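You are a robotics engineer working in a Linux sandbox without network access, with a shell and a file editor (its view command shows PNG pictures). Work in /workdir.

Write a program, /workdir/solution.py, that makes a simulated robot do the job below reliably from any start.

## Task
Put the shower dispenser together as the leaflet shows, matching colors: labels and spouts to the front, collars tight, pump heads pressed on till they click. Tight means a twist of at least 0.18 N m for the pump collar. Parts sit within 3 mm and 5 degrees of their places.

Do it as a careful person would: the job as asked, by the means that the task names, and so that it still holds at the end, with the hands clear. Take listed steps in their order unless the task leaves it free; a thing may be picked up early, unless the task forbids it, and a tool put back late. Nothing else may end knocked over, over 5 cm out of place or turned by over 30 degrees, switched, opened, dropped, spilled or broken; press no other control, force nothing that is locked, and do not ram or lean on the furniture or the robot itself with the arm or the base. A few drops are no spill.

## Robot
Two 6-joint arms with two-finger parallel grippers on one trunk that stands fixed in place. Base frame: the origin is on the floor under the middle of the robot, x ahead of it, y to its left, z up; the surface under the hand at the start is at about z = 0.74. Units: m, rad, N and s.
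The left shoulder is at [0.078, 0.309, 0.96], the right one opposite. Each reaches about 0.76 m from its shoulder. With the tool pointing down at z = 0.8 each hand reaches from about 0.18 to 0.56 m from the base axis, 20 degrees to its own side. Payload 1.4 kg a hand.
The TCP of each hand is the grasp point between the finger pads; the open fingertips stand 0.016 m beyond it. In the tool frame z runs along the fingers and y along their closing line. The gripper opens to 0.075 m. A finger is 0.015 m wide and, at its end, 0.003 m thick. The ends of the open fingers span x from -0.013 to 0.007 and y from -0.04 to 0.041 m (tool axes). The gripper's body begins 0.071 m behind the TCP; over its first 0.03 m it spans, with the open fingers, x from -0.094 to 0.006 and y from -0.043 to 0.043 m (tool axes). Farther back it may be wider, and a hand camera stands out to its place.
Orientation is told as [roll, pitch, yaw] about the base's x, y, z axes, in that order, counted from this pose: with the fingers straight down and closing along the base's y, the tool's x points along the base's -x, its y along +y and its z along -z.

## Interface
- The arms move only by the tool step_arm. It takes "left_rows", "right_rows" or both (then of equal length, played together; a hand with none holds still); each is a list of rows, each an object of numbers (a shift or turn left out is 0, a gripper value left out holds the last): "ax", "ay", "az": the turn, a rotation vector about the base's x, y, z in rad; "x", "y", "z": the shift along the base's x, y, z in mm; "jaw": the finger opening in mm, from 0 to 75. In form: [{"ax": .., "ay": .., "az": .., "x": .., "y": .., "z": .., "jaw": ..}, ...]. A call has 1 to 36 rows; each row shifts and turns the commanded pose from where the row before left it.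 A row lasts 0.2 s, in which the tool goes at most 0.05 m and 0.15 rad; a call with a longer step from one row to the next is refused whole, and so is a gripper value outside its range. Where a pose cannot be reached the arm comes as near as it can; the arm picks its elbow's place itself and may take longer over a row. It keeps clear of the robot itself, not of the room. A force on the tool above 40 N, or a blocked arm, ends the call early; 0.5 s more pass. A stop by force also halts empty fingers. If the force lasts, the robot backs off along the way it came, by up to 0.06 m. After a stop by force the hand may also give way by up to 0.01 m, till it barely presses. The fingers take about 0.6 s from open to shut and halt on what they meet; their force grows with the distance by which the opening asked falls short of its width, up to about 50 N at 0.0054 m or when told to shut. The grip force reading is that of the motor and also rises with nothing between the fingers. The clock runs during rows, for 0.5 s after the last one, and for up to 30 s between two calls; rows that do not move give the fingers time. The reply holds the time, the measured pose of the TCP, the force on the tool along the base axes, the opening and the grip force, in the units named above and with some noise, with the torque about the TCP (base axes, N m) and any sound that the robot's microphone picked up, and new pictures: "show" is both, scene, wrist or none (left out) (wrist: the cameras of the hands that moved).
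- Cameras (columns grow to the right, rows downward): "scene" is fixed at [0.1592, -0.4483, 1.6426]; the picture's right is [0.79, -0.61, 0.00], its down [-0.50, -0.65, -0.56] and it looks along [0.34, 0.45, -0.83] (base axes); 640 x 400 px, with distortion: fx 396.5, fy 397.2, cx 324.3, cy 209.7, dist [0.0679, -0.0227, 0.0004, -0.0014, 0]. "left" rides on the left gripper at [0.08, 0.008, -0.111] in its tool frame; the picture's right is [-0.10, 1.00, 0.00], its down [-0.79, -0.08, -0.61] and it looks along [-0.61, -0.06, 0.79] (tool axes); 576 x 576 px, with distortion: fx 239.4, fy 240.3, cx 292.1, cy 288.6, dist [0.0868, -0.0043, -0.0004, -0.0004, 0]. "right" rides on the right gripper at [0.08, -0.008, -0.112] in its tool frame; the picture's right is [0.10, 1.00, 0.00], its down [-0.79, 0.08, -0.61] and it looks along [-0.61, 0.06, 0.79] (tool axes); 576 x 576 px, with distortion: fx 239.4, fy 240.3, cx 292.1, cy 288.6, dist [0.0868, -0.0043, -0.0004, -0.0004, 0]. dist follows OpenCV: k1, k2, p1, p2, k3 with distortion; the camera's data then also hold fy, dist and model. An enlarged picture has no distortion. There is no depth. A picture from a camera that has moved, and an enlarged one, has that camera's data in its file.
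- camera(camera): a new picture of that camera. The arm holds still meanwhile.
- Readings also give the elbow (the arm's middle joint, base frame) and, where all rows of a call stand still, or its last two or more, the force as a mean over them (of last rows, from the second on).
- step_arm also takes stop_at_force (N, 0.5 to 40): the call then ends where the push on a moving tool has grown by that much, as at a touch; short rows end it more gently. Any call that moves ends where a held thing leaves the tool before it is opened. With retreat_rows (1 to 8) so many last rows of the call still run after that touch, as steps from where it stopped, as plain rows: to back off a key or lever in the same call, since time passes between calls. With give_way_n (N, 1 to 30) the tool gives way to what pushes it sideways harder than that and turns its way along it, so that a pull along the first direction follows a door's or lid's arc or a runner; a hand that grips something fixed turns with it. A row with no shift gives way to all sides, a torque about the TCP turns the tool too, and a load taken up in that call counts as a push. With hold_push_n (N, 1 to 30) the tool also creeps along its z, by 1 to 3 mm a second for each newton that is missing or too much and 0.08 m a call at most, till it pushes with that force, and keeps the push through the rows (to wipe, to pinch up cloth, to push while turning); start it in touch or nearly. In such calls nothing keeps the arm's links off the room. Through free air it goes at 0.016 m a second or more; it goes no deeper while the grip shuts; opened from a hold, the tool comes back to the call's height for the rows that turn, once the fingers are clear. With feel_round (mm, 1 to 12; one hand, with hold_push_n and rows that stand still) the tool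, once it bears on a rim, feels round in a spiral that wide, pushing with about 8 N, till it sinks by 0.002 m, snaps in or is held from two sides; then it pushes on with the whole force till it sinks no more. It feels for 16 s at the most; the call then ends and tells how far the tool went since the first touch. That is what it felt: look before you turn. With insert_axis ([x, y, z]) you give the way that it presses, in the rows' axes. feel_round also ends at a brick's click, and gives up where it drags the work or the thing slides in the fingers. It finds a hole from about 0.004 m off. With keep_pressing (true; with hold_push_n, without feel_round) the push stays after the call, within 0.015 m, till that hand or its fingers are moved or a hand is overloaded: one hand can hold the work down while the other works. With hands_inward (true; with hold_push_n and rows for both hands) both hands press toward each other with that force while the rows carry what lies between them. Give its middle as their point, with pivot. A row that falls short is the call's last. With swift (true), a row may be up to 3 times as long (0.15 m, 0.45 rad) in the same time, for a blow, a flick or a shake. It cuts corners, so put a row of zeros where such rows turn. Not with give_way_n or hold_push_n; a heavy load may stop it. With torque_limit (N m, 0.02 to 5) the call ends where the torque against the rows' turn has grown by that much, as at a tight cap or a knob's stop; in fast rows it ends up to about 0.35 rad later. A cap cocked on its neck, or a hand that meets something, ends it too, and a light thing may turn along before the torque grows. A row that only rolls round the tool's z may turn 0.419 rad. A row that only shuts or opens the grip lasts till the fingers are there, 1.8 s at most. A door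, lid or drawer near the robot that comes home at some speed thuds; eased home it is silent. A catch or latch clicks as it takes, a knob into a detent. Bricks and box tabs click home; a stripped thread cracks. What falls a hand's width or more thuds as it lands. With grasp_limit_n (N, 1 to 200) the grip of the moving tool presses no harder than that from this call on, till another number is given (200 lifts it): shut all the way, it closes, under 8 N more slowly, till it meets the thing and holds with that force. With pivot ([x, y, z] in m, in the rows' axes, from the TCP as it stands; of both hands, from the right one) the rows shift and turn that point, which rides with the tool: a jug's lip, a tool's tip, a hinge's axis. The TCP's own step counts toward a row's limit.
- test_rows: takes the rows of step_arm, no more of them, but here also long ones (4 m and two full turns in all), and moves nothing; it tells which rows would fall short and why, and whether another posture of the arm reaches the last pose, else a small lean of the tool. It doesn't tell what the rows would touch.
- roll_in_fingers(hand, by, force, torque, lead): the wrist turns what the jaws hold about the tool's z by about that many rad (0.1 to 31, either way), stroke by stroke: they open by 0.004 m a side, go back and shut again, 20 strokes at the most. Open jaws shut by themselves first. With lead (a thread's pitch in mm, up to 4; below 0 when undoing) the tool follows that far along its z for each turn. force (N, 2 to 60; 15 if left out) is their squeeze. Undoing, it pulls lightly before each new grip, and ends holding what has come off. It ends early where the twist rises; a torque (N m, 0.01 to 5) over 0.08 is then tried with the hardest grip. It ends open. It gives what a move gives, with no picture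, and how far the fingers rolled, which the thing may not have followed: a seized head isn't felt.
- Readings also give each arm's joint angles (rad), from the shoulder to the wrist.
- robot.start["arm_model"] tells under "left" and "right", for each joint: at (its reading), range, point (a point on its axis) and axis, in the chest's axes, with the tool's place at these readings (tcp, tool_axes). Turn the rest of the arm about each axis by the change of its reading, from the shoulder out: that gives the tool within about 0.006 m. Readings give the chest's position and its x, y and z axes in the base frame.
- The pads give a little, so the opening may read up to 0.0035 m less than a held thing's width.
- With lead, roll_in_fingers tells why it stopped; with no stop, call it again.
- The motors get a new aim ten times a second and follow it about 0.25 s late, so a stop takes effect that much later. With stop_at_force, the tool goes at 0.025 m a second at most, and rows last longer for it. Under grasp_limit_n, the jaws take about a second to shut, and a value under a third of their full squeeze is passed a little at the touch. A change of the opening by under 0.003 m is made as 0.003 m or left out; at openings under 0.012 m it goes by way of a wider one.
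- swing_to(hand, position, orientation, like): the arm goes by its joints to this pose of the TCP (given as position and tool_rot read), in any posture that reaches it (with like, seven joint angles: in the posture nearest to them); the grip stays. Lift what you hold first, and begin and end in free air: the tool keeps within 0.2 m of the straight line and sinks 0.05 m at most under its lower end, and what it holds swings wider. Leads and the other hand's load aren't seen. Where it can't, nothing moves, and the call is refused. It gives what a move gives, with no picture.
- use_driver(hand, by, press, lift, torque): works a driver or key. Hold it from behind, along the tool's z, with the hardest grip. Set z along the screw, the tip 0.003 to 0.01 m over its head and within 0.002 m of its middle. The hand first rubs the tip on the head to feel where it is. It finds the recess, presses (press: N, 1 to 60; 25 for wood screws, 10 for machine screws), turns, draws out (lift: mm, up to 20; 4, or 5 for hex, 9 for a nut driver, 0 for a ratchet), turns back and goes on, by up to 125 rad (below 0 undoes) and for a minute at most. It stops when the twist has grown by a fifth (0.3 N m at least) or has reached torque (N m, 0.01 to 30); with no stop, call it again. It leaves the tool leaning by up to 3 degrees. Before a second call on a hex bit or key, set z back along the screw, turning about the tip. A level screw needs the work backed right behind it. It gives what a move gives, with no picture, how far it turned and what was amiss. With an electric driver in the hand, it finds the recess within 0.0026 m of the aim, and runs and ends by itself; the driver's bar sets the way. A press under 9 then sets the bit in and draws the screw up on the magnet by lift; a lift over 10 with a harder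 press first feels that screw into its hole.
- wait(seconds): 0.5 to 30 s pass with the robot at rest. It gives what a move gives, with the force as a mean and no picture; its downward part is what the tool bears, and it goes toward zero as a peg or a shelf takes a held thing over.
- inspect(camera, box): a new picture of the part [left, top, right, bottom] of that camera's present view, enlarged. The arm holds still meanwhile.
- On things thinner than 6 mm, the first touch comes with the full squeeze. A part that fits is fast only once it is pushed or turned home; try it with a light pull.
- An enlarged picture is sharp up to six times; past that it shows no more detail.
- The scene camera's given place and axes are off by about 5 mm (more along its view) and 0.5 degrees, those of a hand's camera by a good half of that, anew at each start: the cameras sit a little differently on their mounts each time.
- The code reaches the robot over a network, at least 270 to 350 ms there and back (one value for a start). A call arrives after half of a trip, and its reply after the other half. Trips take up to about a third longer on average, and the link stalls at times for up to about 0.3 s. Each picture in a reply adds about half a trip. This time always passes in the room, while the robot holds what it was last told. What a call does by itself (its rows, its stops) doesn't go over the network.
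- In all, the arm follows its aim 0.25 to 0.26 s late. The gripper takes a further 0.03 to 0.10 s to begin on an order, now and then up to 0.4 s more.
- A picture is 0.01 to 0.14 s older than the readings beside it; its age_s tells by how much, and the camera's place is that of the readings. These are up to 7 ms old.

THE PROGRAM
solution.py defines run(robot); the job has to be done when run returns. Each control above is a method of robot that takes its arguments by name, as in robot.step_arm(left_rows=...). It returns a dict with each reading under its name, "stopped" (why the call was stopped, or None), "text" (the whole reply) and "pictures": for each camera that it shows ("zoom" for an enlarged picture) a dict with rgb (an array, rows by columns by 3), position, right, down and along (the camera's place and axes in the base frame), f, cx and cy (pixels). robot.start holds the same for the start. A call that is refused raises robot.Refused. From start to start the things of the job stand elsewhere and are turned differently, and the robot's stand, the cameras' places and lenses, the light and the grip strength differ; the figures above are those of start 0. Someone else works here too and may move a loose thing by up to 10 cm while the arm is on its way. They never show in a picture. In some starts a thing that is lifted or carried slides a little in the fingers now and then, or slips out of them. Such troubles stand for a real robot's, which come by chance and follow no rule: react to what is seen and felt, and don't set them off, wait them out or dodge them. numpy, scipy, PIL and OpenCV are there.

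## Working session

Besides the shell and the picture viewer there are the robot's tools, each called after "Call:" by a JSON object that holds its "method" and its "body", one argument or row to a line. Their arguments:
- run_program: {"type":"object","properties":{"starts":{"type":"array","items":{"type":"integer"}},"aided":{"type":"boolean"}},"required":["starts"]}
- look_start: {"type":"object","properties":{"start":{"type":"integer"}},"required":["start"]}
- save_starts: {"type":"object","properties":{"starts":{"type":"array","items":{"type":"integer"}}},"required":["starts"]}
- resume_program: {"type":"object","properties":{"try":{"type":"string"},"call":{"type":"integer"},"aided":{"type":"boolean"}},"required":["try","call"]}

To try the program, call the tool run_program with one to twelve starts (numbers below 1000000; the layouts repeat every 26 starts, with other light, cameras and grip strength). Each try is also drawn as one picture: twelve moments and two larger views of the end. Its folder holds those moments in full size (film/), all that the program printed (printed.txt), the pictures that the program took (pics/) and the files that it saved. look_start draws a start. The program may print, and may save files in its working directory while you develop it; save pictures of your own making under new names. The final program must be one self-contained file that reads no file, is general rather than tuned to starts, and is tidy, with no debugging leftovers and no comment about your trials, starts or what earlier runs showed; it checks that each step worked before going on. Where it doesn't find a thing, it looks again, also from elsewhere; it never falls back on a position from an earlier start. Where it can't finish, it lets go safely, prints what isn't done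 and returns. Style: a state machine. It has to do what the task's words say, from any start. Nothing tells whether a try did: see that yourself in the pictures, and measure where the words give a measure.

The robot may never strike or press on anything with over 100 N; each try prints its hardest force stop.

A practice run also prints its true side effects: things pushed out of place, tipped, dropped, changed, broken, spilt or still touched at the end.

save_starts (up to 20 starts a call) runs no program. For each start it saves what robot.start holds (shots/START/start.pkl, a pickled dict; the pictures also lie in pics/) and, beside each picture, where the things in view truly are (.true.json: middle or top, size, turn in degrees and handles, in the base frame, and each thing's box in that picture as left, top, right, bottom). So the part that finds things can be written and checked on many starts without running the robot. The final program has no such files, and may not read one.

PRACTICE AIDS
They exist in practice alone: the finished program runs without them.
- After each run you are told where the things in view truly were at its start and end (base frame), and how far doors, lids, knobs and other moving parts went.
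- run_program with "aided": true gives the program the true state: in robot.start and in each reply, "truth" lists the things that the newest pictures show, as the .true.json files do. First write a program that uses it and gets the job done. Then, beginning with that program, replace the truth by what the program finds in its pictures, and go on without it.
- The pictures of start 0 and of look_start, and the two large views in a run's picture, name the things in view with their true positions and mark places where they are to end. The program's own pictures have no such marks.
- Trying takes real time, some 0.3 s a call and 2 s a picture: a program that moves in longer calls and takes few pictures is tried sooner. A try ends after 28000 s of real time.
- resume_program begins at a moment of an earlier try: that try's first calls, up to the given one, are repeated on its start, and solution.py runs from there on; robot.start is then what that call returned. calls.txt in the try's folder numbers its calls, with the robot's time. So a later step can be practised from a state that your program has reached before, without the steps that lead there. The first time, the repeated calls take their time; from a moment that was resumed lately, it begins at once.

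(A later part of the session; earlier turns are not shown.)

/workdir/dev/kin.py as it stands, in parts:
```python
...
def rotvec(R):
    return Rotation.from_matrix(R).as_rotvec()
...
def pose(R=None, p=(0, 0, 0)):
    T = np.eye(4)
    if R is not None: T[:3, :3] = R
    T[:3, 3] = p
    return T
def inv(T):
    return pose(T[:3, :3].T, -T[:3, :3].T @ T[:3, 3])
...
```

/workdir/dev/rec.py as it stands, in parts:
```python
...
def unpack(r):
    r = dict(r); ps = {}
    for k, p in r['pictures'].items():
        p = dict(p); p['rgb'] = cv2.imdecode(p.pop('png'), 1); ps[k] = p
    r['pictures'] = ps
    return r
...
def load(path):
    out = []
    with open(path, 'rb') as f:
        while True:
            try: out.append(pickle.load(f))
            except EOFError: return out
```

View /workdir/v/a.png

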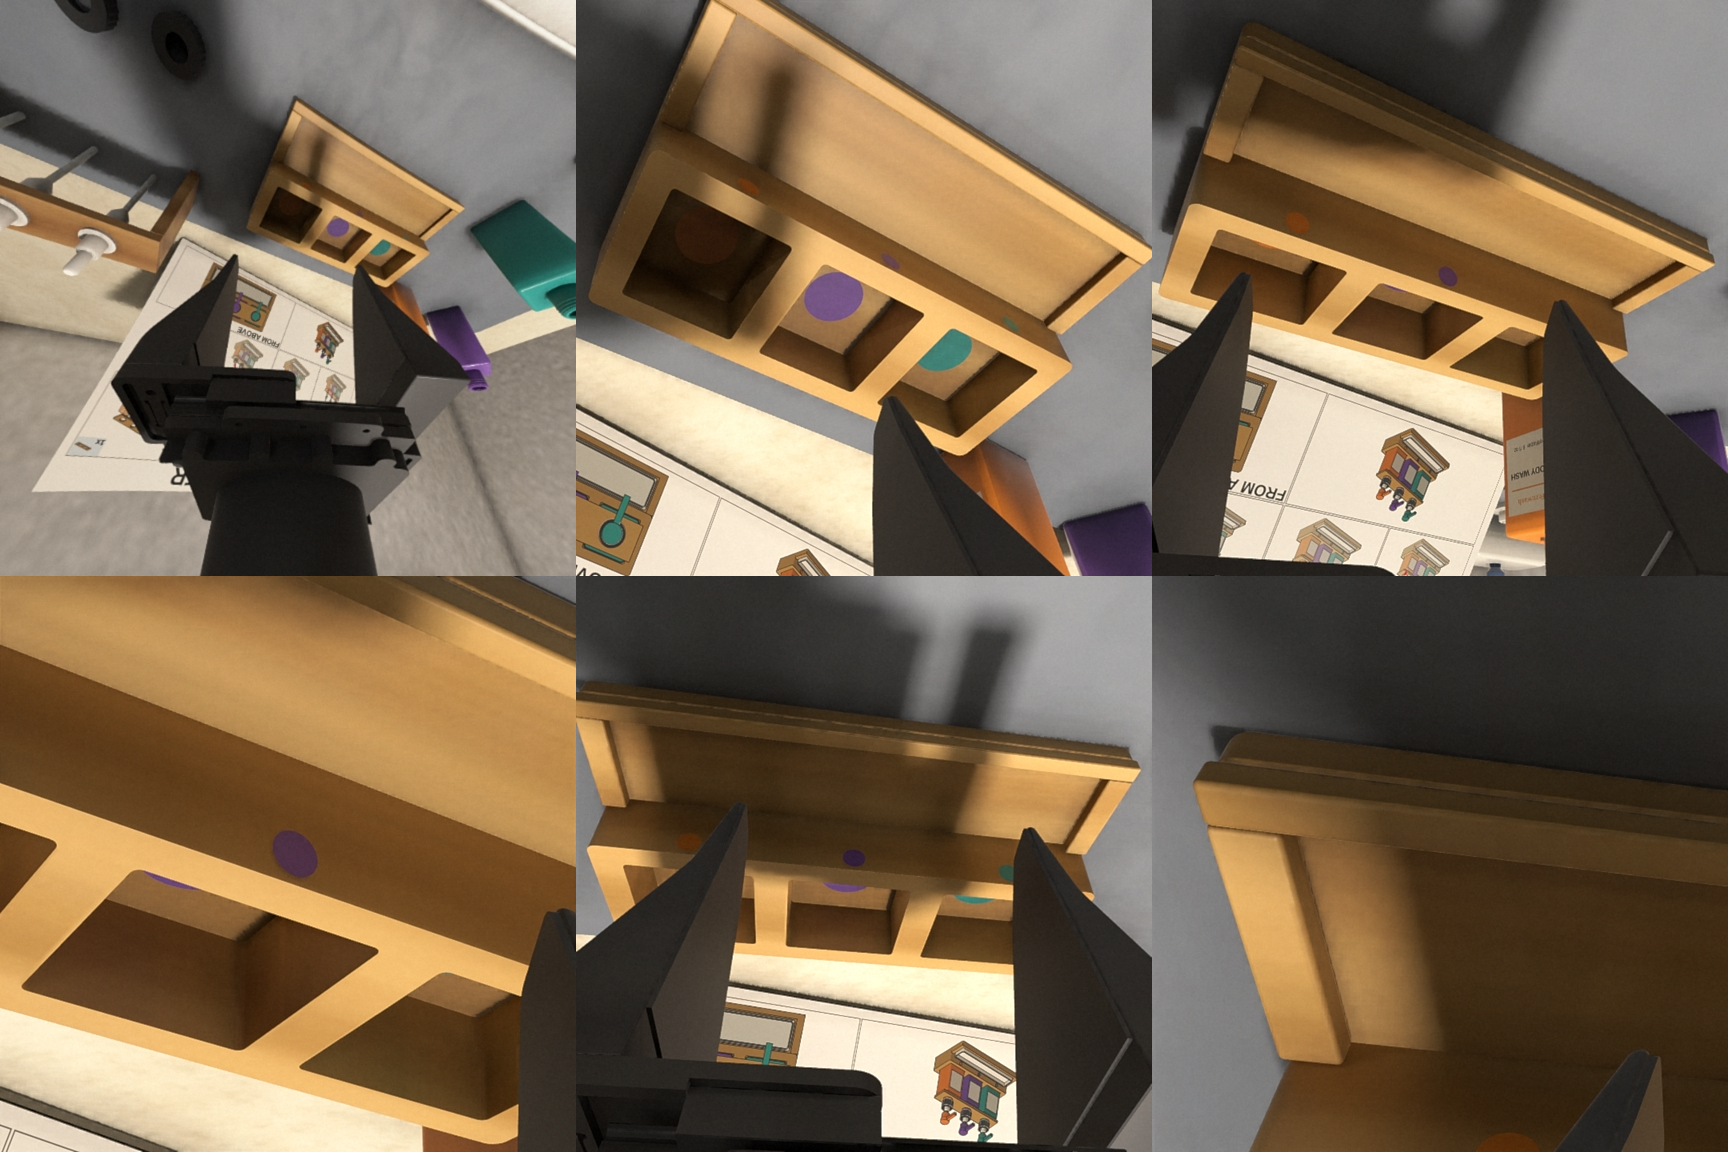

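View /workdir/v/b.png

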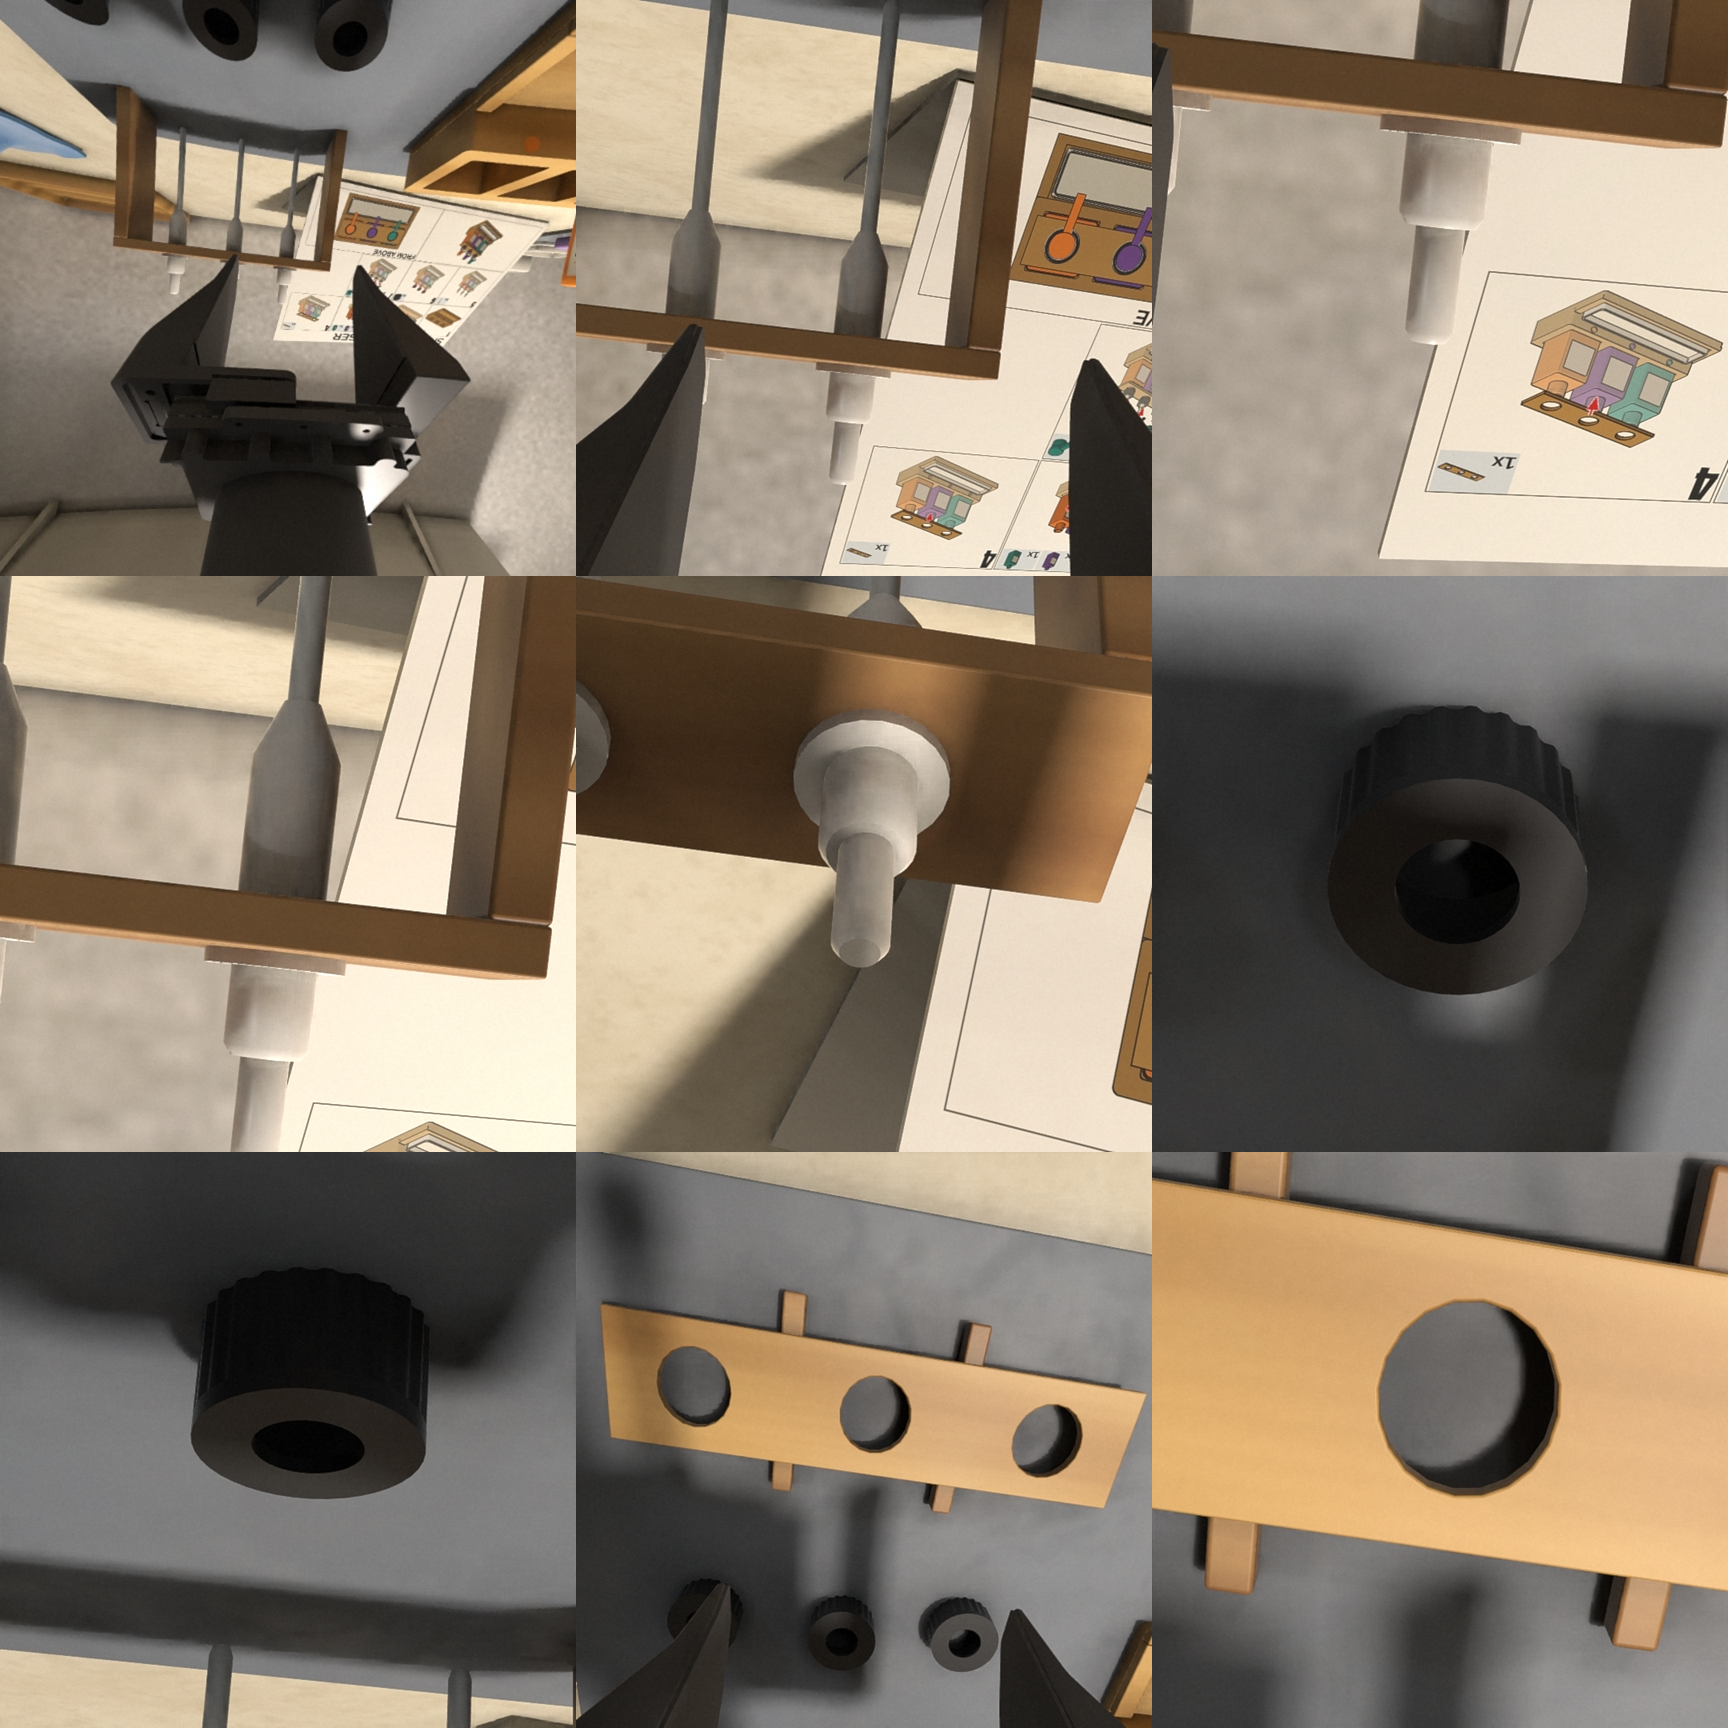

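View /workdir/v/c.png

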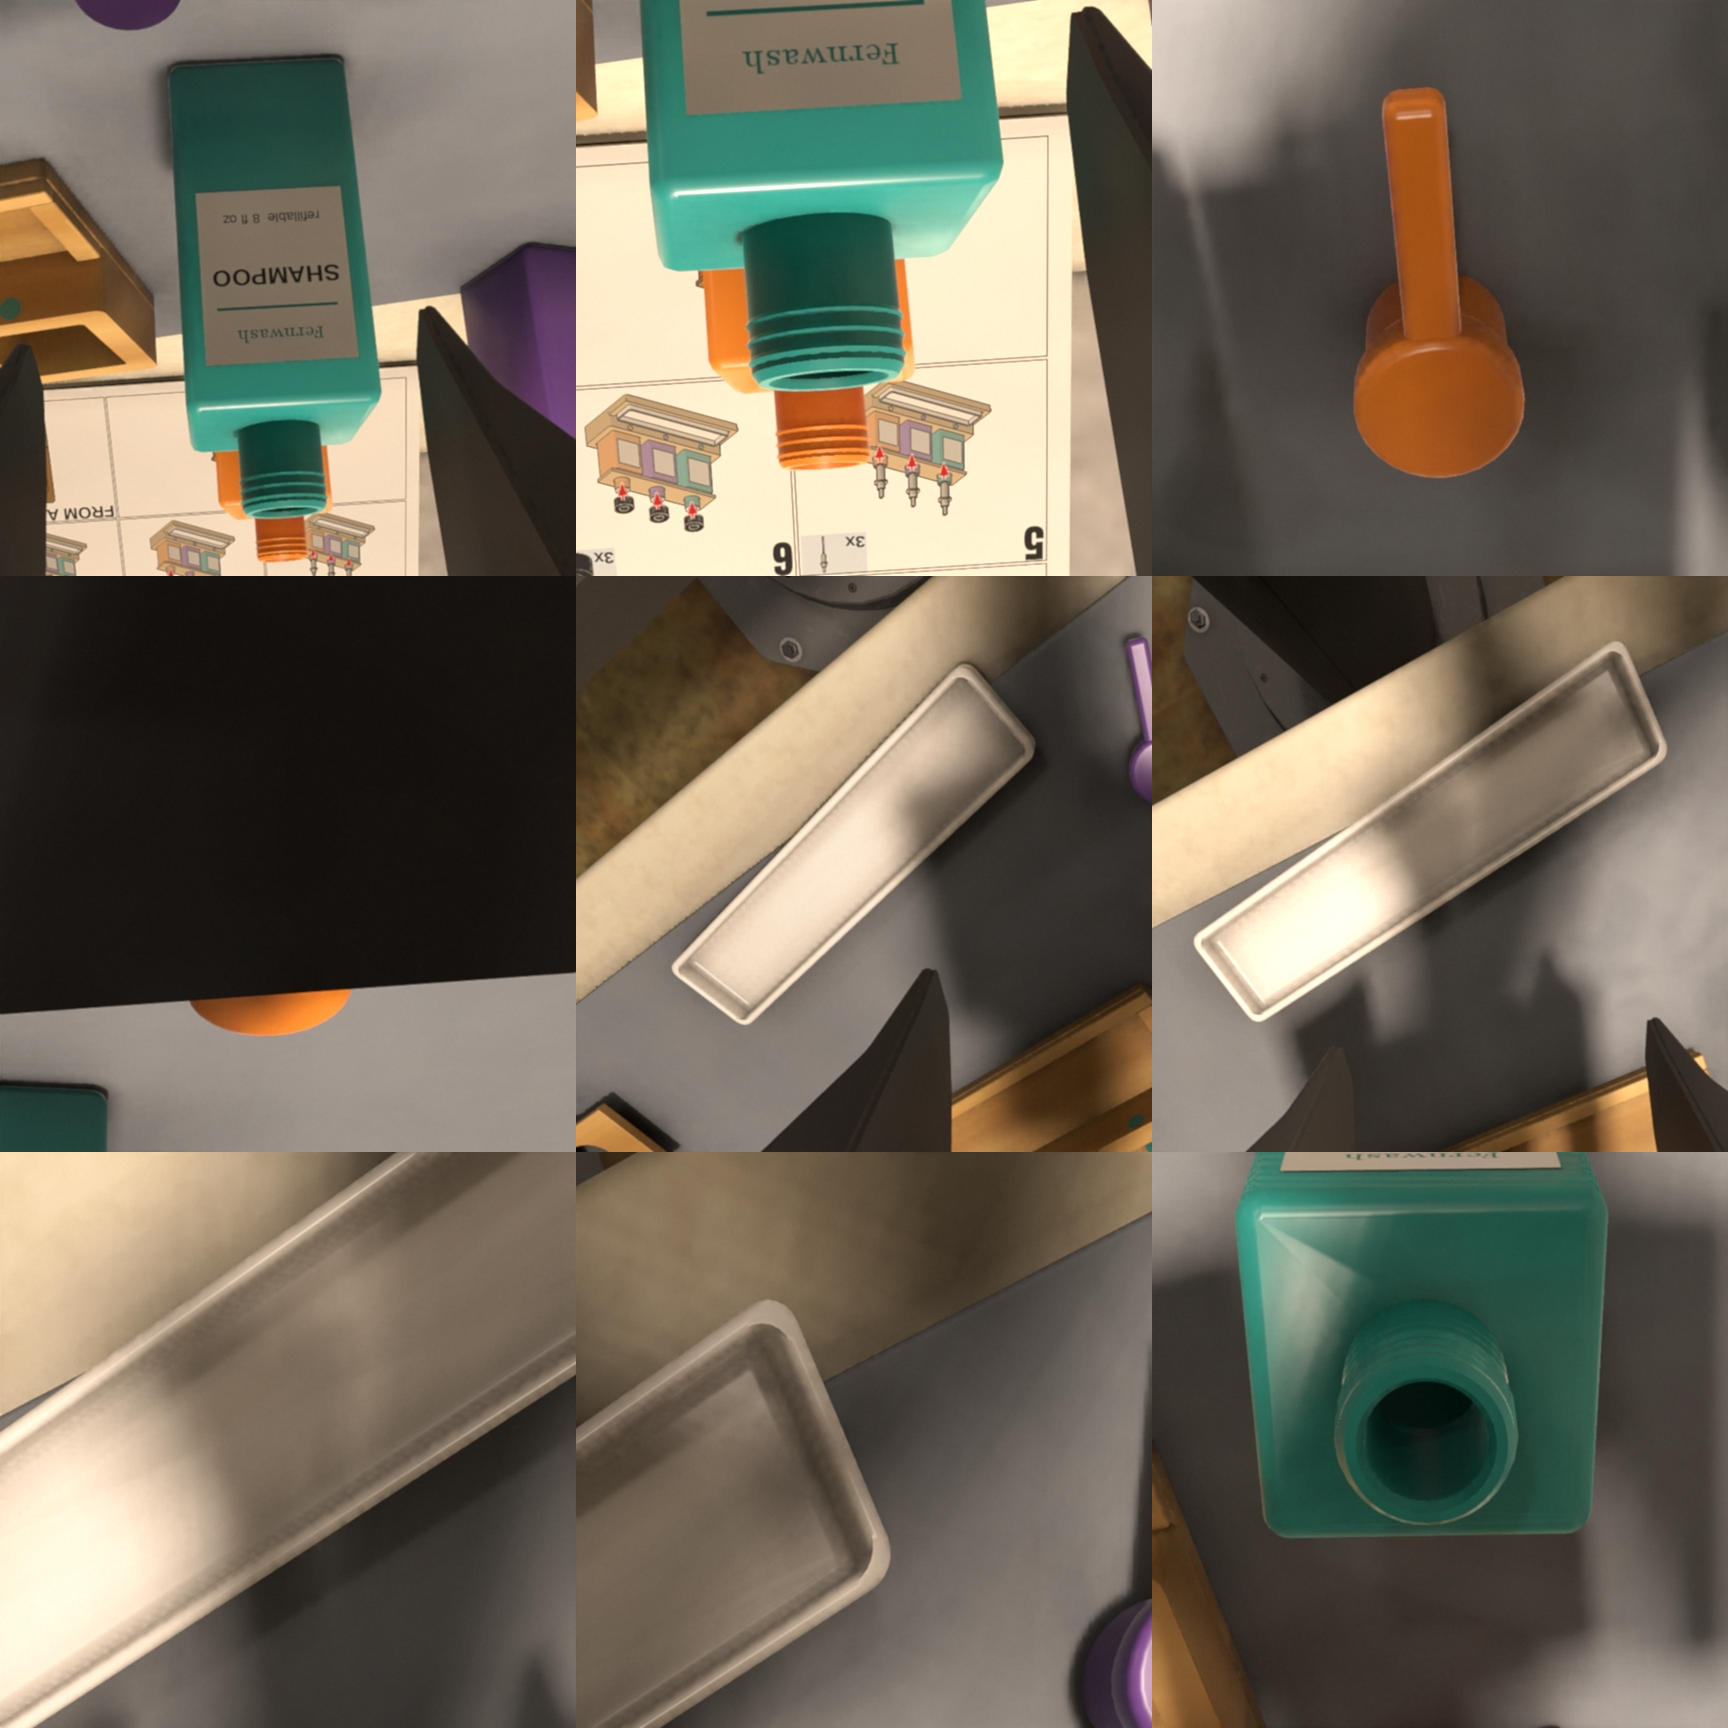

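```bash
cd /workdir; cat > dev/mesh.py <<'EOF'
import cv2
import numpy as np
from kin import *

def circle(r, z, n=32, at=(0.0, 0.0)):
    a = np.arange(n) * 2 * np.pi / n
    return np.c_[at[0] + r * np.cos(a), at[1] + r * np.sin(a), np.full(n, z)]

def rect(x0, x1, y0, y1, z, r=0.0):
    """Counter-clockwise outline of a rectangle with corners of radius r."""
    a = np.linspace(0, np.pi / 2, 5) if r else np.zeros(1)
    corners = [(x1 - r, y1 - r), (x0 + r, y1 - r), (x0 + r, y0 + r), (x1 - r, y0 + r)]
    return np.vstack([np.c_[x + r * np.cos(a + k * np.pi / 2), y + r * np.sin(a + k * np.pi / 2), np.full(len(a), z)]
                      for k, (x, y) in enumerate(corners)])

def lathe(profile, n=32, at=(0.0, 0.0)):
    return [circle(max(r, 1e-3), z, n, at) for r, z in profile]

def capped(rings, bottom=True, top=True):
    def cap(ring):
        return ring.mean(0) + (ring - ring.mean(0)) * 1e-3
    return [cap(rings[0])] * bottom + list(rings) + [cap(rings[-1])] * top

def block(x0, x1, y0, y1, z0, z1, r=0.0):
    return capped([rect(x0, x1, y0, y1, z0, r), rect(x0, x1, y0, y1, z1, r)])

class Mesh:
    """A surface made of lofts (lists of equally long rings, in mm). Keeps its edges and triangles in m."""
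    def __init__(self, lofts, plain=()):
        ends, normals, tris, part = [], [], [], []
        for k, rings in enumerate(list(lofts) + list(plain)):
            V = np.array(rings, float) * 1e-3
            W = np.roll(V, -1, 1)
            N = np.cross(W[1:] - V[:-1], V[1:] - W[:-1])
            N /= np.linalg.norm(N, axis=2, keepdims=True) + 1e-30
            tris += [np.stack([V[:-1], W[:-1], W[1:]], 2).reshape(-1, 3, 3), np.stack([V[:-1], W[1:], V[1:]], 2).reshape(-1, 3, 3)]
            if k < len(lofts):
                ends += [np.stack([V[1:-1], W[1:-1]], 2).reshape(-1, 2, 3), np.stack([V[:-1], V[1:]], 2).reshape(-1, 2, 3)]
                normals += [np.stack([N[:-1], N[1:]], 2).reshape(-1, 2, 3), np.stack([np.roll(N, 1, 1), N], 2).reshape(-1, 2, 3)]
                part += [np.full(len(ends[-2]) + len(ends[-1]), k)]
        self.ends, self.normals, self.part = np.vstack(ends), np.vstack(normals), np.concatenate(part)
        tris = np.vstack(tris)
        self.tris = tris[np.linalg.norm(np.cross(tris[:, 1] - tris[:, 0], tris[:, 2] - tris[:, 0]), axis=1) > 1e-8]
        self.sharp = (self.normals[:, 0] * self.normals[:, 1]).sum(1) < 0.5
        points = self.tris.reshape(-1, 3)
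        self.low, self.high = points.min(0), points.max(0)

def apply(T, P):
    return P @ T[:3, :3].T + T[:3, 3]

def hidden(P, tris, slack=0.0008):
    """Which camera-frame points lie behind any of the camera-frame triangles."""
    out = np.zeros(len(P), bool)
    if not len(P):
        return out
    n = np.cross(tris[:, 1] - tris[:, 0], tris[:, 2] - tris[:, 0])
    d = (n * tris[:, 0]).sum(1)
    keep = (d < 0) & (tris[:, :, 2].max(1) > 0.005)
    uv, pv = tris[:, :, :2] / np.maximum(tris[:, :, 2:], 1e-3), P[:, :2] / P[:, 2:]
    keep &= (tris[:, :, 2].min(1) < 0.005) | ((uv.max(1) >= pv.min(0)) & (uv.min(1) <= pv.max(0))).all(1)
    tris, n, d = tris[keep], n[keep], d[keep]
    inside = np.ones((len(P), len(tris)), bool)
    for k in range(3):
        inside &= P @ np.cross(tris[:, k], tris[:, (k + 1) % 3]).T <= 0
    i, j = np.nonzero(inside)
    t = d[j] / np.minimum((P[i] * n[j]).sum(1), -1e-20)
    out[i[(1 - t) * np.linalg.norm(P[i], axis=1) > slack]] = True
    return out

class Picture:
    """An undistorted picture with its pinhole figures and the camera pose that was read."""
    def __init__(self, raw):
        rgb = np.ascontiguousarray(raw['rgb'])
        self.f, self.c = float(raw['f']), np.array([raw['cx'], raw['cy']], float)
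        self.size = np.array(rgb.shape[1::-1])
        if raw.get('dist') is not None:
            K = np.array([[self.f, 0, self.c[0]], [0, raw.get('fy', self.f), self.c[1]], [0, 0, 1]])
            new = K.copy()
            new[1, 1] = self.f
            maps = cv2.initUndistortRectifyMap(K, np.array(raw['dist'], float), None, new, tuple(self.size), cv2.CV_32FC1)
            rgb = cv2.remap(rgb, *maps, cv2.INTER_CUBIC, borderMode=cv2.BORDER_REPLICATE)
        self.rgb = rgb
        u, _, vt = np.linalg.svd(np.c_[raw['right'], raw['down'], raw['along']])
        self.read = pose(u @ vt, raw['position'])
        self.log = np.log(cv2.GaussianBlur(rgb.astype(np.float32), (0, 0), 0.7) + 12)

    def project(self, P):
        return P[..., :2] / np.maximum(P[..., 2:], 1e-3) * self.f + self.c

    def sample(self, image, uv):
        shape = uv.shape[:-1]
        m = uv.reshape(shape[0], -1, 2).astype(np.float32)
        return cv2.remap(image, m, None, cv2.INTER_LINEAR, borderMode=cv2.BORDER_REPLICATE).reshape(shape + image.shape[2:])

def outline(mesh, T, pic, blockers=None, step=5.0, border=3):
    """Points on the visible edges of a mesh at camera-frame pose T: edge number, place along it, picture normal, is silhouette."""
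    A, B = apply(T, mesh.ends[:, 0]), apply(T, mesh.ends[:, 1])
    N = mesh.normals @ T[:3, :3].T
    facing = (N * (A + B)[:, None]).sum(2) < 0
    rim = facing[:, 0] != facing[:, 1]
    e = np.nonzero((rim | (mesh.sharp & facing[:, 0])) & (A[:, 2] > 0.01) & (B[:, 2] > 0.01))[0]
    run = pic.project(B[e]) - pic.project(A[e])
    length = np.linalg.norm(run, axis=1) + 1e-9
    total = np.r_[0, np.cumsum(length)]
    s = np.arange(step / 2, total[-1], step)
    k = np.searchsorted(total, s) - 1
    t = (s - total[k]) / length[k]
    e, run = e[k], run[k] / length[k, None]
    t = t * A[e, 2] / (t * A[e, 2] + (1 - t) * B[e, 2])
    P = A[e] + (B[e] - A[e]) * t[:, None]
    uv = pic.project(P)
    n = np.c_[run[:, 1], -run[:, 0]]
    n *= np.where(((pic.project(P + 1e-4 * N[e].sum(1)) - uv) * n).sum(1) < 0, -1, 1)[:, None]
    ok = np.nonzero(((uv > border) & (uv < pic.size - border)).all(1))[0]
    tris = apply(T, mesh.tris)
    ok = ok[~hidden(P[ok], tris if blockers is None else np.vstack([tris, blockers]))]
    return e[ok], t[ok], n[ok], rim[e[ok]]

def points(mesh, e, t):
    return mesh.ends[e, 0] + (mesh.ends[e, 1] - mesh.ends[e, 0]) * t[:, None]
EOF
cat > dev/tools.py <<'EOF'
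"""development helpers"""
import pickle,numpy as np,cv2
from mesh import *
import rec
from PIL import Image
np.set_printoptions(precision=3,suppress=True,linewidth=200)
def pics(run):
    out={};state=None
    for n,name,kw,r,tag in rec.load(f'/workdir/runs/{run}/rec.pkl'):
        if 'left_position' in r: state=r
        for k,p in rec.unpack(r)['pictures'].items():
            P=Picture(p);P.cam=kw.get('camera',k) if k=='zoom' else k;P.state=state;P.zoom=k=='zoom';P.tag=tag;P.truth=r.get('truth')
            out[(n,k) if n==0 else n]=P
    return out
def draw(pic,items,scale=1,img=None):
    im=cv2.resize(pic.rgb if img is None else img,None,fx=scale,fy=scale,interpolation=cv2.INTER_CUBIC)
    for mesh,T in items:
        e,t,n,rim=outline(mesh,T,pic,step=4/scale)
        uv=(pic.project(apply(T,points(mesh,e,t)))+.5)*scale-.5
        for p,r in zip(uv,rim): im[int(round(p[1])),int(round(p[0]))]=(255,0,0) if r else (0,90,255);im[int(round(p[1])),min(int(round(p[0]))+1,im.shape[1]-1)]=(255,0,0) if r else (0,90,255)
    return im
def save(ims,out,cols=3):
    h=max(i.shape[0] for i in ims);w=max(i.shape[1] for i in ims);rows=(len(ims)+cols-1)//cols
    M=np.zeros((rows*h,min(cols,len(ims))*w,3),np.uint8)
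    for k,i in enumerate(ims): M[k//cols*h:k//cols*h+i.shape[0],k%cols*w:k%cols*w+i.shape[1]]=i
    Image.fromarray(M).save(out)
EOF
cat > t.py <<'EOF'
import sys;sys.path.insert(0,'dev')
from tools import *
ps=pics('006_start7')
for k,p in ps.items(): print(k,p.cam,round(p.f),end=' | ')
print()
# hand-picked points, picture with the holder
p=ps[13]
from scipy.optimize import least_squares
obs={13:dict(s0a=(99,189),s0b=(216,246),s0c=(162,338),s0d=(46,294),s1a=(249,263),s1b=(348,313),s1c=(279,392),s1d=(184,350),s2b=(461,369),s2c=(377,437),fl=(577,247)),
}
H=pose(None,[0.4425,-0.02,0.748])
ims=[]
m=Mesh([block(-62.5,62.5,-107,107,0,6),block(-9,62.5,-107,107,6,36)])
for k in (4,13,15,18,21): print(k,ps[k].tag)
save([draw(ps[k],[(m,inv(ps[k].read)@H)]) for k in (4,13,15,18,(0,'left'),(0,'right'))],'v/a.png')
EOF
python3 t.py
```

```text
(0, 'scene') scene 413 | (0, 'right') right 239 | (0, 'left') left 239 | 3 scene 413 | 4 scene 2110 | 5 scene 2485 | 6 scene 2492 | 7 scene 2455 | 8 scene 2059 | 9 scene 2458 | 10 scene 2395 | 11 scene 2481 | 12 right 239 | 13 right 647 | 14 right 239 | 15 right 613 | 16 right 1444 | 17 right 239 | 18 right 560 | 19 right 1413 | 20 right 1472 | 21 right 239 | 22 right 769 | 23 right 1441 | 24 right 1442 | 25 right 239 | 26 right 1442 | 27 right 239 | 28 right 1441 | 29 right 239 | 30 right 1442 | 31 right 239 | 32 right 569 | 33 right 1448 | 35 left 239 | 36 left 239 | 37 left 800 | 38 left 1446 | 39 left 239 | 40 left 1332 | 41 left 239 | 42 left 1428 | 43 left 239 | 44 left 767 | 45 left 239 | 46 left 628 | 47 left 1451 | 48 left 1486 | 49 left 239 | 50 left 239 | 51 left 1442 | 
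4 None
13 ('right', [0.443, -0.02, 0.766], 0.26)
15 ('right', [0.443, -0.02, 0.766], 0.26)
18 ('right', [0.443, -0.02, 0.766], 0.26)
21 None
```

View /workdir/v/a.png

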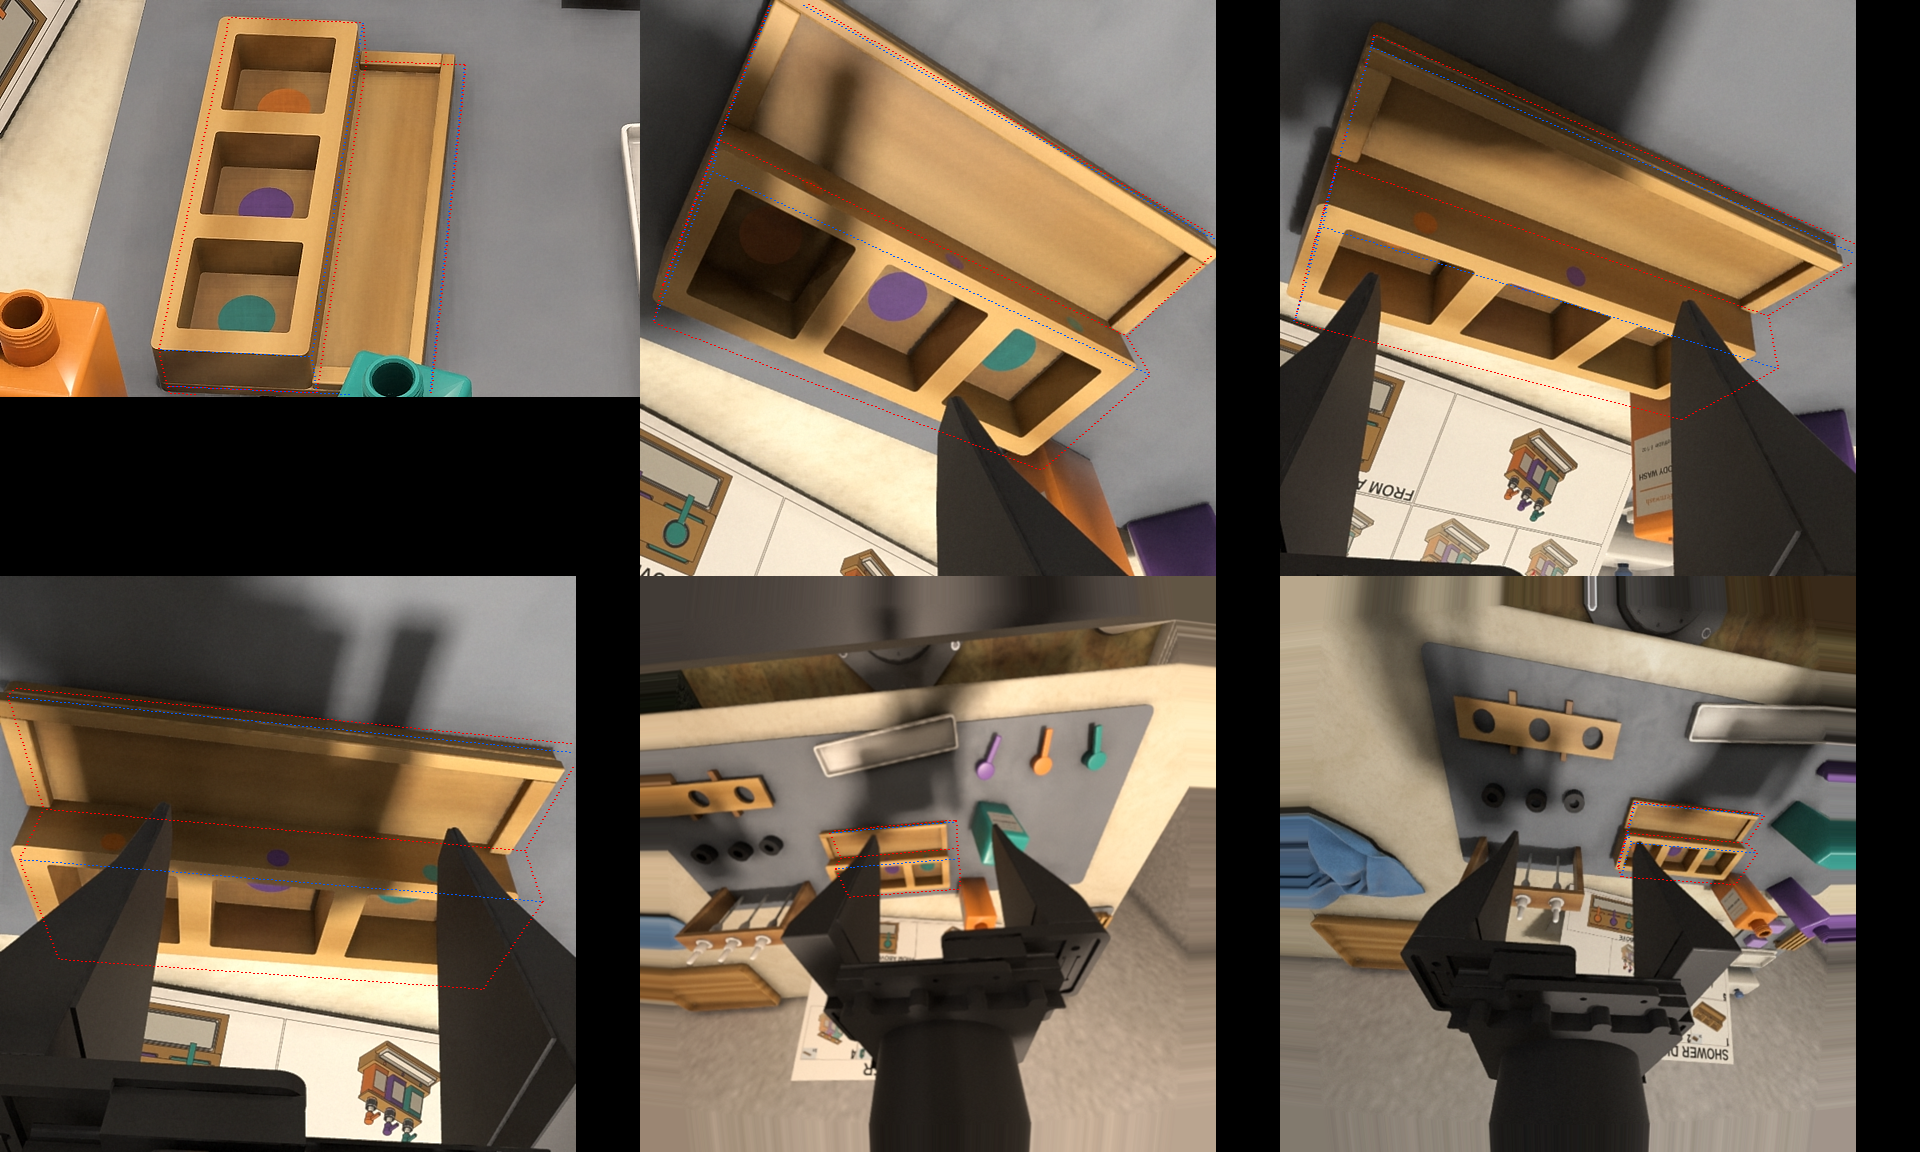

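```bash
cd /workdir; python3 - <<'EOF'
s=open('dev/mesh.py').read()
a=s.index('class Picture:');b=s.index('def points(')
s=s[:a]+'''class Picture:
    """A picture with its lens figures and the camera pose that was read."""
    def __init__(self, raw):
        self.rgb = np.ascontiguousarray(raw['rgb'])
        self.f = np.array([raw['f'], raw.get('fy') or raw['f']], float)
        self.c = np.array([raw['cx'], raw['cy']], float) - 0.5
        self.dist = np.zeros(5) if raw.get('dist') is None else np.array(raw['dist'], float)
        self.size = np.array(self.rgb.shape[1::-1])
        u, _, vt = np.linalg.svd(np.c_[raw['right'], raw['down'], raw['along']])
        self.read = pose(u @ vt, raw['position'])
        self.log = np.log(cv2.GaussianBlur(self.rgb.astype(np.float32), (0, 0), 0.7) + 10)
        self.cache = {}

    def project(self, P):
        xy = P[..., :2] / np.maximum(P[..., 2:], 1e-3)
        if self.dist.any():
            k1, k2, p1, p2, k3 = self.dist
            x, y = xy[..., 0], xy[..., 1]
            r2 = np.minimum(x * x + y * y, 3.0)
            xy = xy * (1 + r2 * (k1 + r2 * (k2 + r2 * k3)))[..., None] + np.stack(
                [2 * p1 * x * y + p2 * (r2 + 2 * x * x), p1 * (r2 + 2 * y * y) + 2 * p2 * x * y], -1)
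        return xy * self.f + self.c

    def rays(self, uv):
        """Camera-frame directions, with z = 1, of pixels."""
        uv = np.asarray(uv, float)
        d = np.concatenate([(uv - self.c) / self.f, np.ones(uv.shape[:-1] + (1,))], -1)
        for _ in range(12 if self.dist.any() else 0):
            d[..., :2] += 0.8 * (uv - self.project(d)) / self.f
        return d

    def inside(self, uv, border=0):
        return ((uv >= border) & (uv <= self.size - 1 - border)).all(-1)

def sample(image, uv):
    m = uv.reshape(len(uv), -1, 2).astype(np.float32)
    return cv2.remap(image, m, None, cv2.INTER_LINEAR, borderMode=cv2.BORDER_REPLICATE).reshape(uv.shape[:-1] + image.shape[2:])

def outline(mesh, T, pic, blockers=None, step=5.0, border=3, most=900):
    """Points on the visible edges of a mesh at camera-frame pose T: edge number, place along it, picture normal, is silhouette."""
    A, B = apply(T, mesh.ends[:, 0]), apply(T, mesh.ends[:, 1])
    N = mesh.normals @ T[:3, :3].T
    facing = (N * (A + B)[:, None]).sum(2) < 0
    rim = facing[:, 0] != facing[:, 1]
    e = np.nonzero((rim | (mesh.sharp & facing[:, 0])) & (A[:, 2] > 0.02) & (B[:, 2] > 0.02))[0]
    length = np.linalg.norm(pic.project(B[e]) - pic.project(A[e]), axis=1) + 1e-9
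    total = np.r_[0, np.cumsum(length)]
    step = max(step, total[-1] / (8 * most))
    s = np.arange(step / 2, total[-1], step)
    k = np.searchsorted(total, s) - 1
    e, t = e[k], (s - total[k]) / length[k]
    t = t * A[e, 2] / (t * A[e, 2] + (1 - t) * B[e, 2])
    P = A[e] + (B[e] - A[e]) * t[:, None]
    uv = pic.project(P)
    run = pic.project(P + (B[e] - A[e]) * 1e-3) - uv
    n = np.c_[run[:, 1], -run[:, 0]] / (np.linalg.norm(run, axis=1, keepdims=True) + 1e-12)
    n *= np.where(((pic.project(P + 1e-4 * N[e].sum(1)) - uv) * n).sum(1) < 0, -1, 1)[:, None]
    ok = np.nonzero(pic.inside(uv, border))[0]
    ok = ok[::1 + len(ok) // (2 * most)]
    tris = apply(T, mesh.tris)
    ok = ok[~hidden(P[ok], tris if blockers is None else np.vstack([tris, blockers]))]
    return e[ok], t[ok], n[ok], rim[e[ok]]

'''+s[b:]
open('dev/mesh.py','w').write(s)
EOF
cat > dev/calib.py <<'EOF'
"""development: fit poses and shape parameters to pictures"""
from tools import *
def twist(v): return pose(rot(v[3:]),v[:3])
def profiles(pic,uv,n,R):
    s=np.arange(-R-1,R+2)
    tang=np.c_[-n[:,1],n[:,0]]
    g=uv[:,None,None]+n[:,None,None]*s[None,:,None,None]+tang[:,None,None]*np.array([-2,-1,0,1,2])[None,None,:,None]
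    v=sample(pic.log,g).mean(2)
    lin=np.exp(v)
    return np.linalg.norm(v[:,2:]-v[:,:-2],axis=2)/2,np.linalg.norm(lin[:,2:]-lin[:,:-2],axis=2)/2
def match(pic,uv,n,R,sig):
    E,L=profiles(pic,uv,n,R+1)
    pk=(L[:,1:-1]>=L[:,:-2])&(L[:,1:-1]>L[:,2:])
    s=np.arange(-R,R+1)+np.clip(0.5*(L[:,:-2]-L[:,2:])/np.minimum(L[:,:-2]-2*L[:,1:-1]+L[:,2:],-1e-9),-.5,.5)
    e=E[:,1:-1];w=pk*e**2/(e**2+.05**2)*np.exp(-.5*(s/sig)**2)
    k=w.argmax(1);i=np.arange(len(k))
    return s[i,k],w[i,k]
def joint(build,par,free,views,sigs=(8,5,3,2,1.5,1,1),fixed=None,prior=.5):
    """views: list of [pic,T,blockers]; par dict in mm"""
    par=dict(par);nf=len(free)
    for sig in sigs:
      for rep in range(2):
        m=build(**par);ms=[build(**{**par,k:par[k]+.05}) for k in free]
        n=nf+6*len(views);H=np.zeros((n,n));g=np.zeros(n);q=[]
        for i,v in enumerate(views):
            pic,T=v[:2];e,t,nn,rim=outline(m,T,pic,v[2] if len(v)>2 else None,step=3)
            X=points(m,e,t);uv=pic.project(apply(T,X))
            d,w=match(pic,uv,nn,int(2.5*sig+1),sig)
            J=np.zeros((len(d),n))
            for k,mm in enumerate(ms): J[:,k]=((pic.project(apply(T,points(mm,e,t)))-uv)*nn).sum(1)/.05
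            for k in range(6): J[:,nf+6*i+k]=((pic.project(apply(T@twist(np.eye(6)[k]*1e-5),X))-uv)*nn).sum(1)/1e-5
            H+=J.T@(J*w[:,None]);g+=J.T@(w*d);q.append(w.mean())
        D=np.r_[np.full(nf,prior if sig<3 else 50*sig),np.tile([1e5]*3+[1e3]*3,len(views))]
        if fixed is not None: D[nf:]+=np.tile(fixed,len(views))
        x=np.linalg.solve(H+np.diag(D),g)
        for k,name in enumerate(free): par[name]+=x[k]
        for i,v in enumerate(views): v[1]=v[1]@twist(x[nf+6*i:nf+6*i+6])
    sd=np.sqrt(np.diag(np.linalg.inv(H+np.diag(D))))[:nf]
    print(' '.join('%s=%.2f(%.2f)'%(k,par[k],s) for k,s in zip(free,sd)),np.round(q,2))
    return par
def shift_search(m,pic,T,R=40,blockers=None):
    """rotate the camera to the best 2D shift"""
    e,t,n,rim=outline(m,T,pic,blockers,step=6);uv=pic.project(apply(T,points(m,e,t)))
    L=cv2.GaussianBlur(pic.log,(0,0),1.5);gx=cv2.Sobel(L,cv2.CV_32F,1,0)/8;gy=cv2.Sobel(L,cv2.CV_32F,0,1)/8
    s=np.stack(np.meshgrid(np.arange(-R,R+1,2),np.arange(-R,R+1,2)),-1).reshape(-1,2)
    p=uv[:,None]+s[None]
    a,b=sample(gx,p),sample(gy,p)
    E=((a*n[:,None,None,0]+b*n[:,None,None,1])**2).sum(2);A=(a*a+b*b).sum(2)
    sc=((E/(A+1e-9))**3*E/(E+.02**2)).mean(0);sh=s[sc.argmax()]
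    c=uv.mean(0);r0,r1=pic.rays(c),pic.rays(c+sh);r0/=np.linalg.norm(r0);r1/=np.linalg.norm(r1)
    return pose(rot(np.cross(r0,r1)))@T
def holder(xf=-62.5,xb=62.5,hy=107,bx=-9,by=107,zb=6,zt=36,sx=26.5,sh=26.8,sy=26.8,pitch=68,zl=13,lw=7,ly=97,zs=13,zf=6,xl=-62.5,r=4,rs=2,hyl=107,hys=107):
    lofts=[[rect(bx,xb,-by,by,0,r),rect(bx,xb,-by,by,zt,r),rect(bx+1,xb-1,-by+1,by-1,zt,r)],
           [rect(xf,xb-1,-hy,hy,0,r)+[0,0,0],rect(xf,xb-1,-hy,hy,0.01,r)],
           block(xl,xl+lw,-hyl,hyl,zb,zl),block(xl+lw,bx,ly,hys,zb,zs),block(xl+lw,bx,-hys,-ly,zb,zs)]
    lofts[1]=[rect(xf+1,xb-1,-hy+1,hy-1,0,r),rect(xf,xb,-hy,hy,0,r),rect(xf,xb,-hy,hy,zb,r)]
    plain=[block(xf+1,xb-1,-hy+1,hy-1,0,zb-.1),block(bx+1,sx-sh-.5,-by+1,by-1,1,zt-.1),block(sx+sh+.5,xb-1,-by+1,by-1,1,zt-.1)]
    for k in (-1,0,1):
        y=k*pitch
        lofts.append([rect(sx-sh-1,sx+sh+1,y-sy-1,y+sy+1,zt,rs),rect(sx-sh,sx+sh,y-sy,y+sy,zt,rs),rect(sx-sh,sx+sh,y-sy,y+sy,zf,rs)])
    for a,b in ((-by+1,-pitch-sy-.5),(-pitch+sy+.5,-sy-.5),(sy+.5,pitch-sy-.5),(pitch+sy+.5,by-1)): plain.append(block(bx+1,xb-1,a,b,1,zt-.1))
    return Mesh(lofts,plain)
import inspect
def defaults(f): return {k:v.default for k,v in inspect.signature(f).parameters.items()}
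EOF
cat > t.py <<'EOF'
import sys;sys.path.insert(0,'dev')
from calib import *
ps=pics('006_start7')
H=pose(None,[0.4425,-0.02,0.748])
par=defaults(holder);m=holder()
ks=(4,13,15,18,16,19)
views=[[ps[k],shift_search(m,ps[k],inv(ps[k].read)@H,40 if k not in(16,19) else 80)] for k in ks]
par=joint(holder,par,[],views,(10,8,5,3))
par=joint(holder,par,['bx','by','zb','zt','sx','sh','sy','pitch','zl','lw','ly','zs','xl','hys','hy','xb'],views,(5,4,3,2.5,2,1.5,1,1))
m=holder(**par)
save([draw(v[0],[(m,v[1])]) for v in views],'v/a.png')
for k,v in zip(ks,views):
    C=H@inv(v[1]);print(k,(C[:3,3]-v[0].read[:3,3])*1e3,np.degrees(rotvec(C[:3,:3]@v[0].read[:3,:3].T)))
EOF
time python3 t.py
```

```text
 [0.86 0.82 0.83 0.62 0.73 0.74]
bx=-12.58(0.10) by=106.30(0.11) zb=8.51(0.13) zt=40.30(0.16) sx=24.59(0.12) sh=26.77(0.04) sy=26.48(0.03) pitch=67.38(0.07) zl=14.37(0.13) lw=7.66(0.04) ly=97.64(0.10) zs=15.54(0.16) xl=-64.22(0.07) hys=106.99(0.10) hy=106.64(0.11) xb=61.75(0.15) [0.8  0.76 0.6  0.54 0.74 0.85]
4 [-10.098 -11.778  17.675] [ 0.997 -0.307 -0.002]
13 [-8.821 -2.606  3.93 ] [ 0.039 -3.102  2.12 ]
15 [-14.889  -1.172   0.24 ] [-0.403 -4.166  1.634]
18 [-8.145 -4.71  -0.092] [ 0.924 -2.706  2.22 ]
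16 [-4.484 -5.032 -1.494] [ 0.605 -3.359  2.589]
19 [-9.141 -5.042  0.352] [ 1.013 -2.727  2.301]
real	0m5.967s
user	0m8.574s
sys	0m0.690s
```

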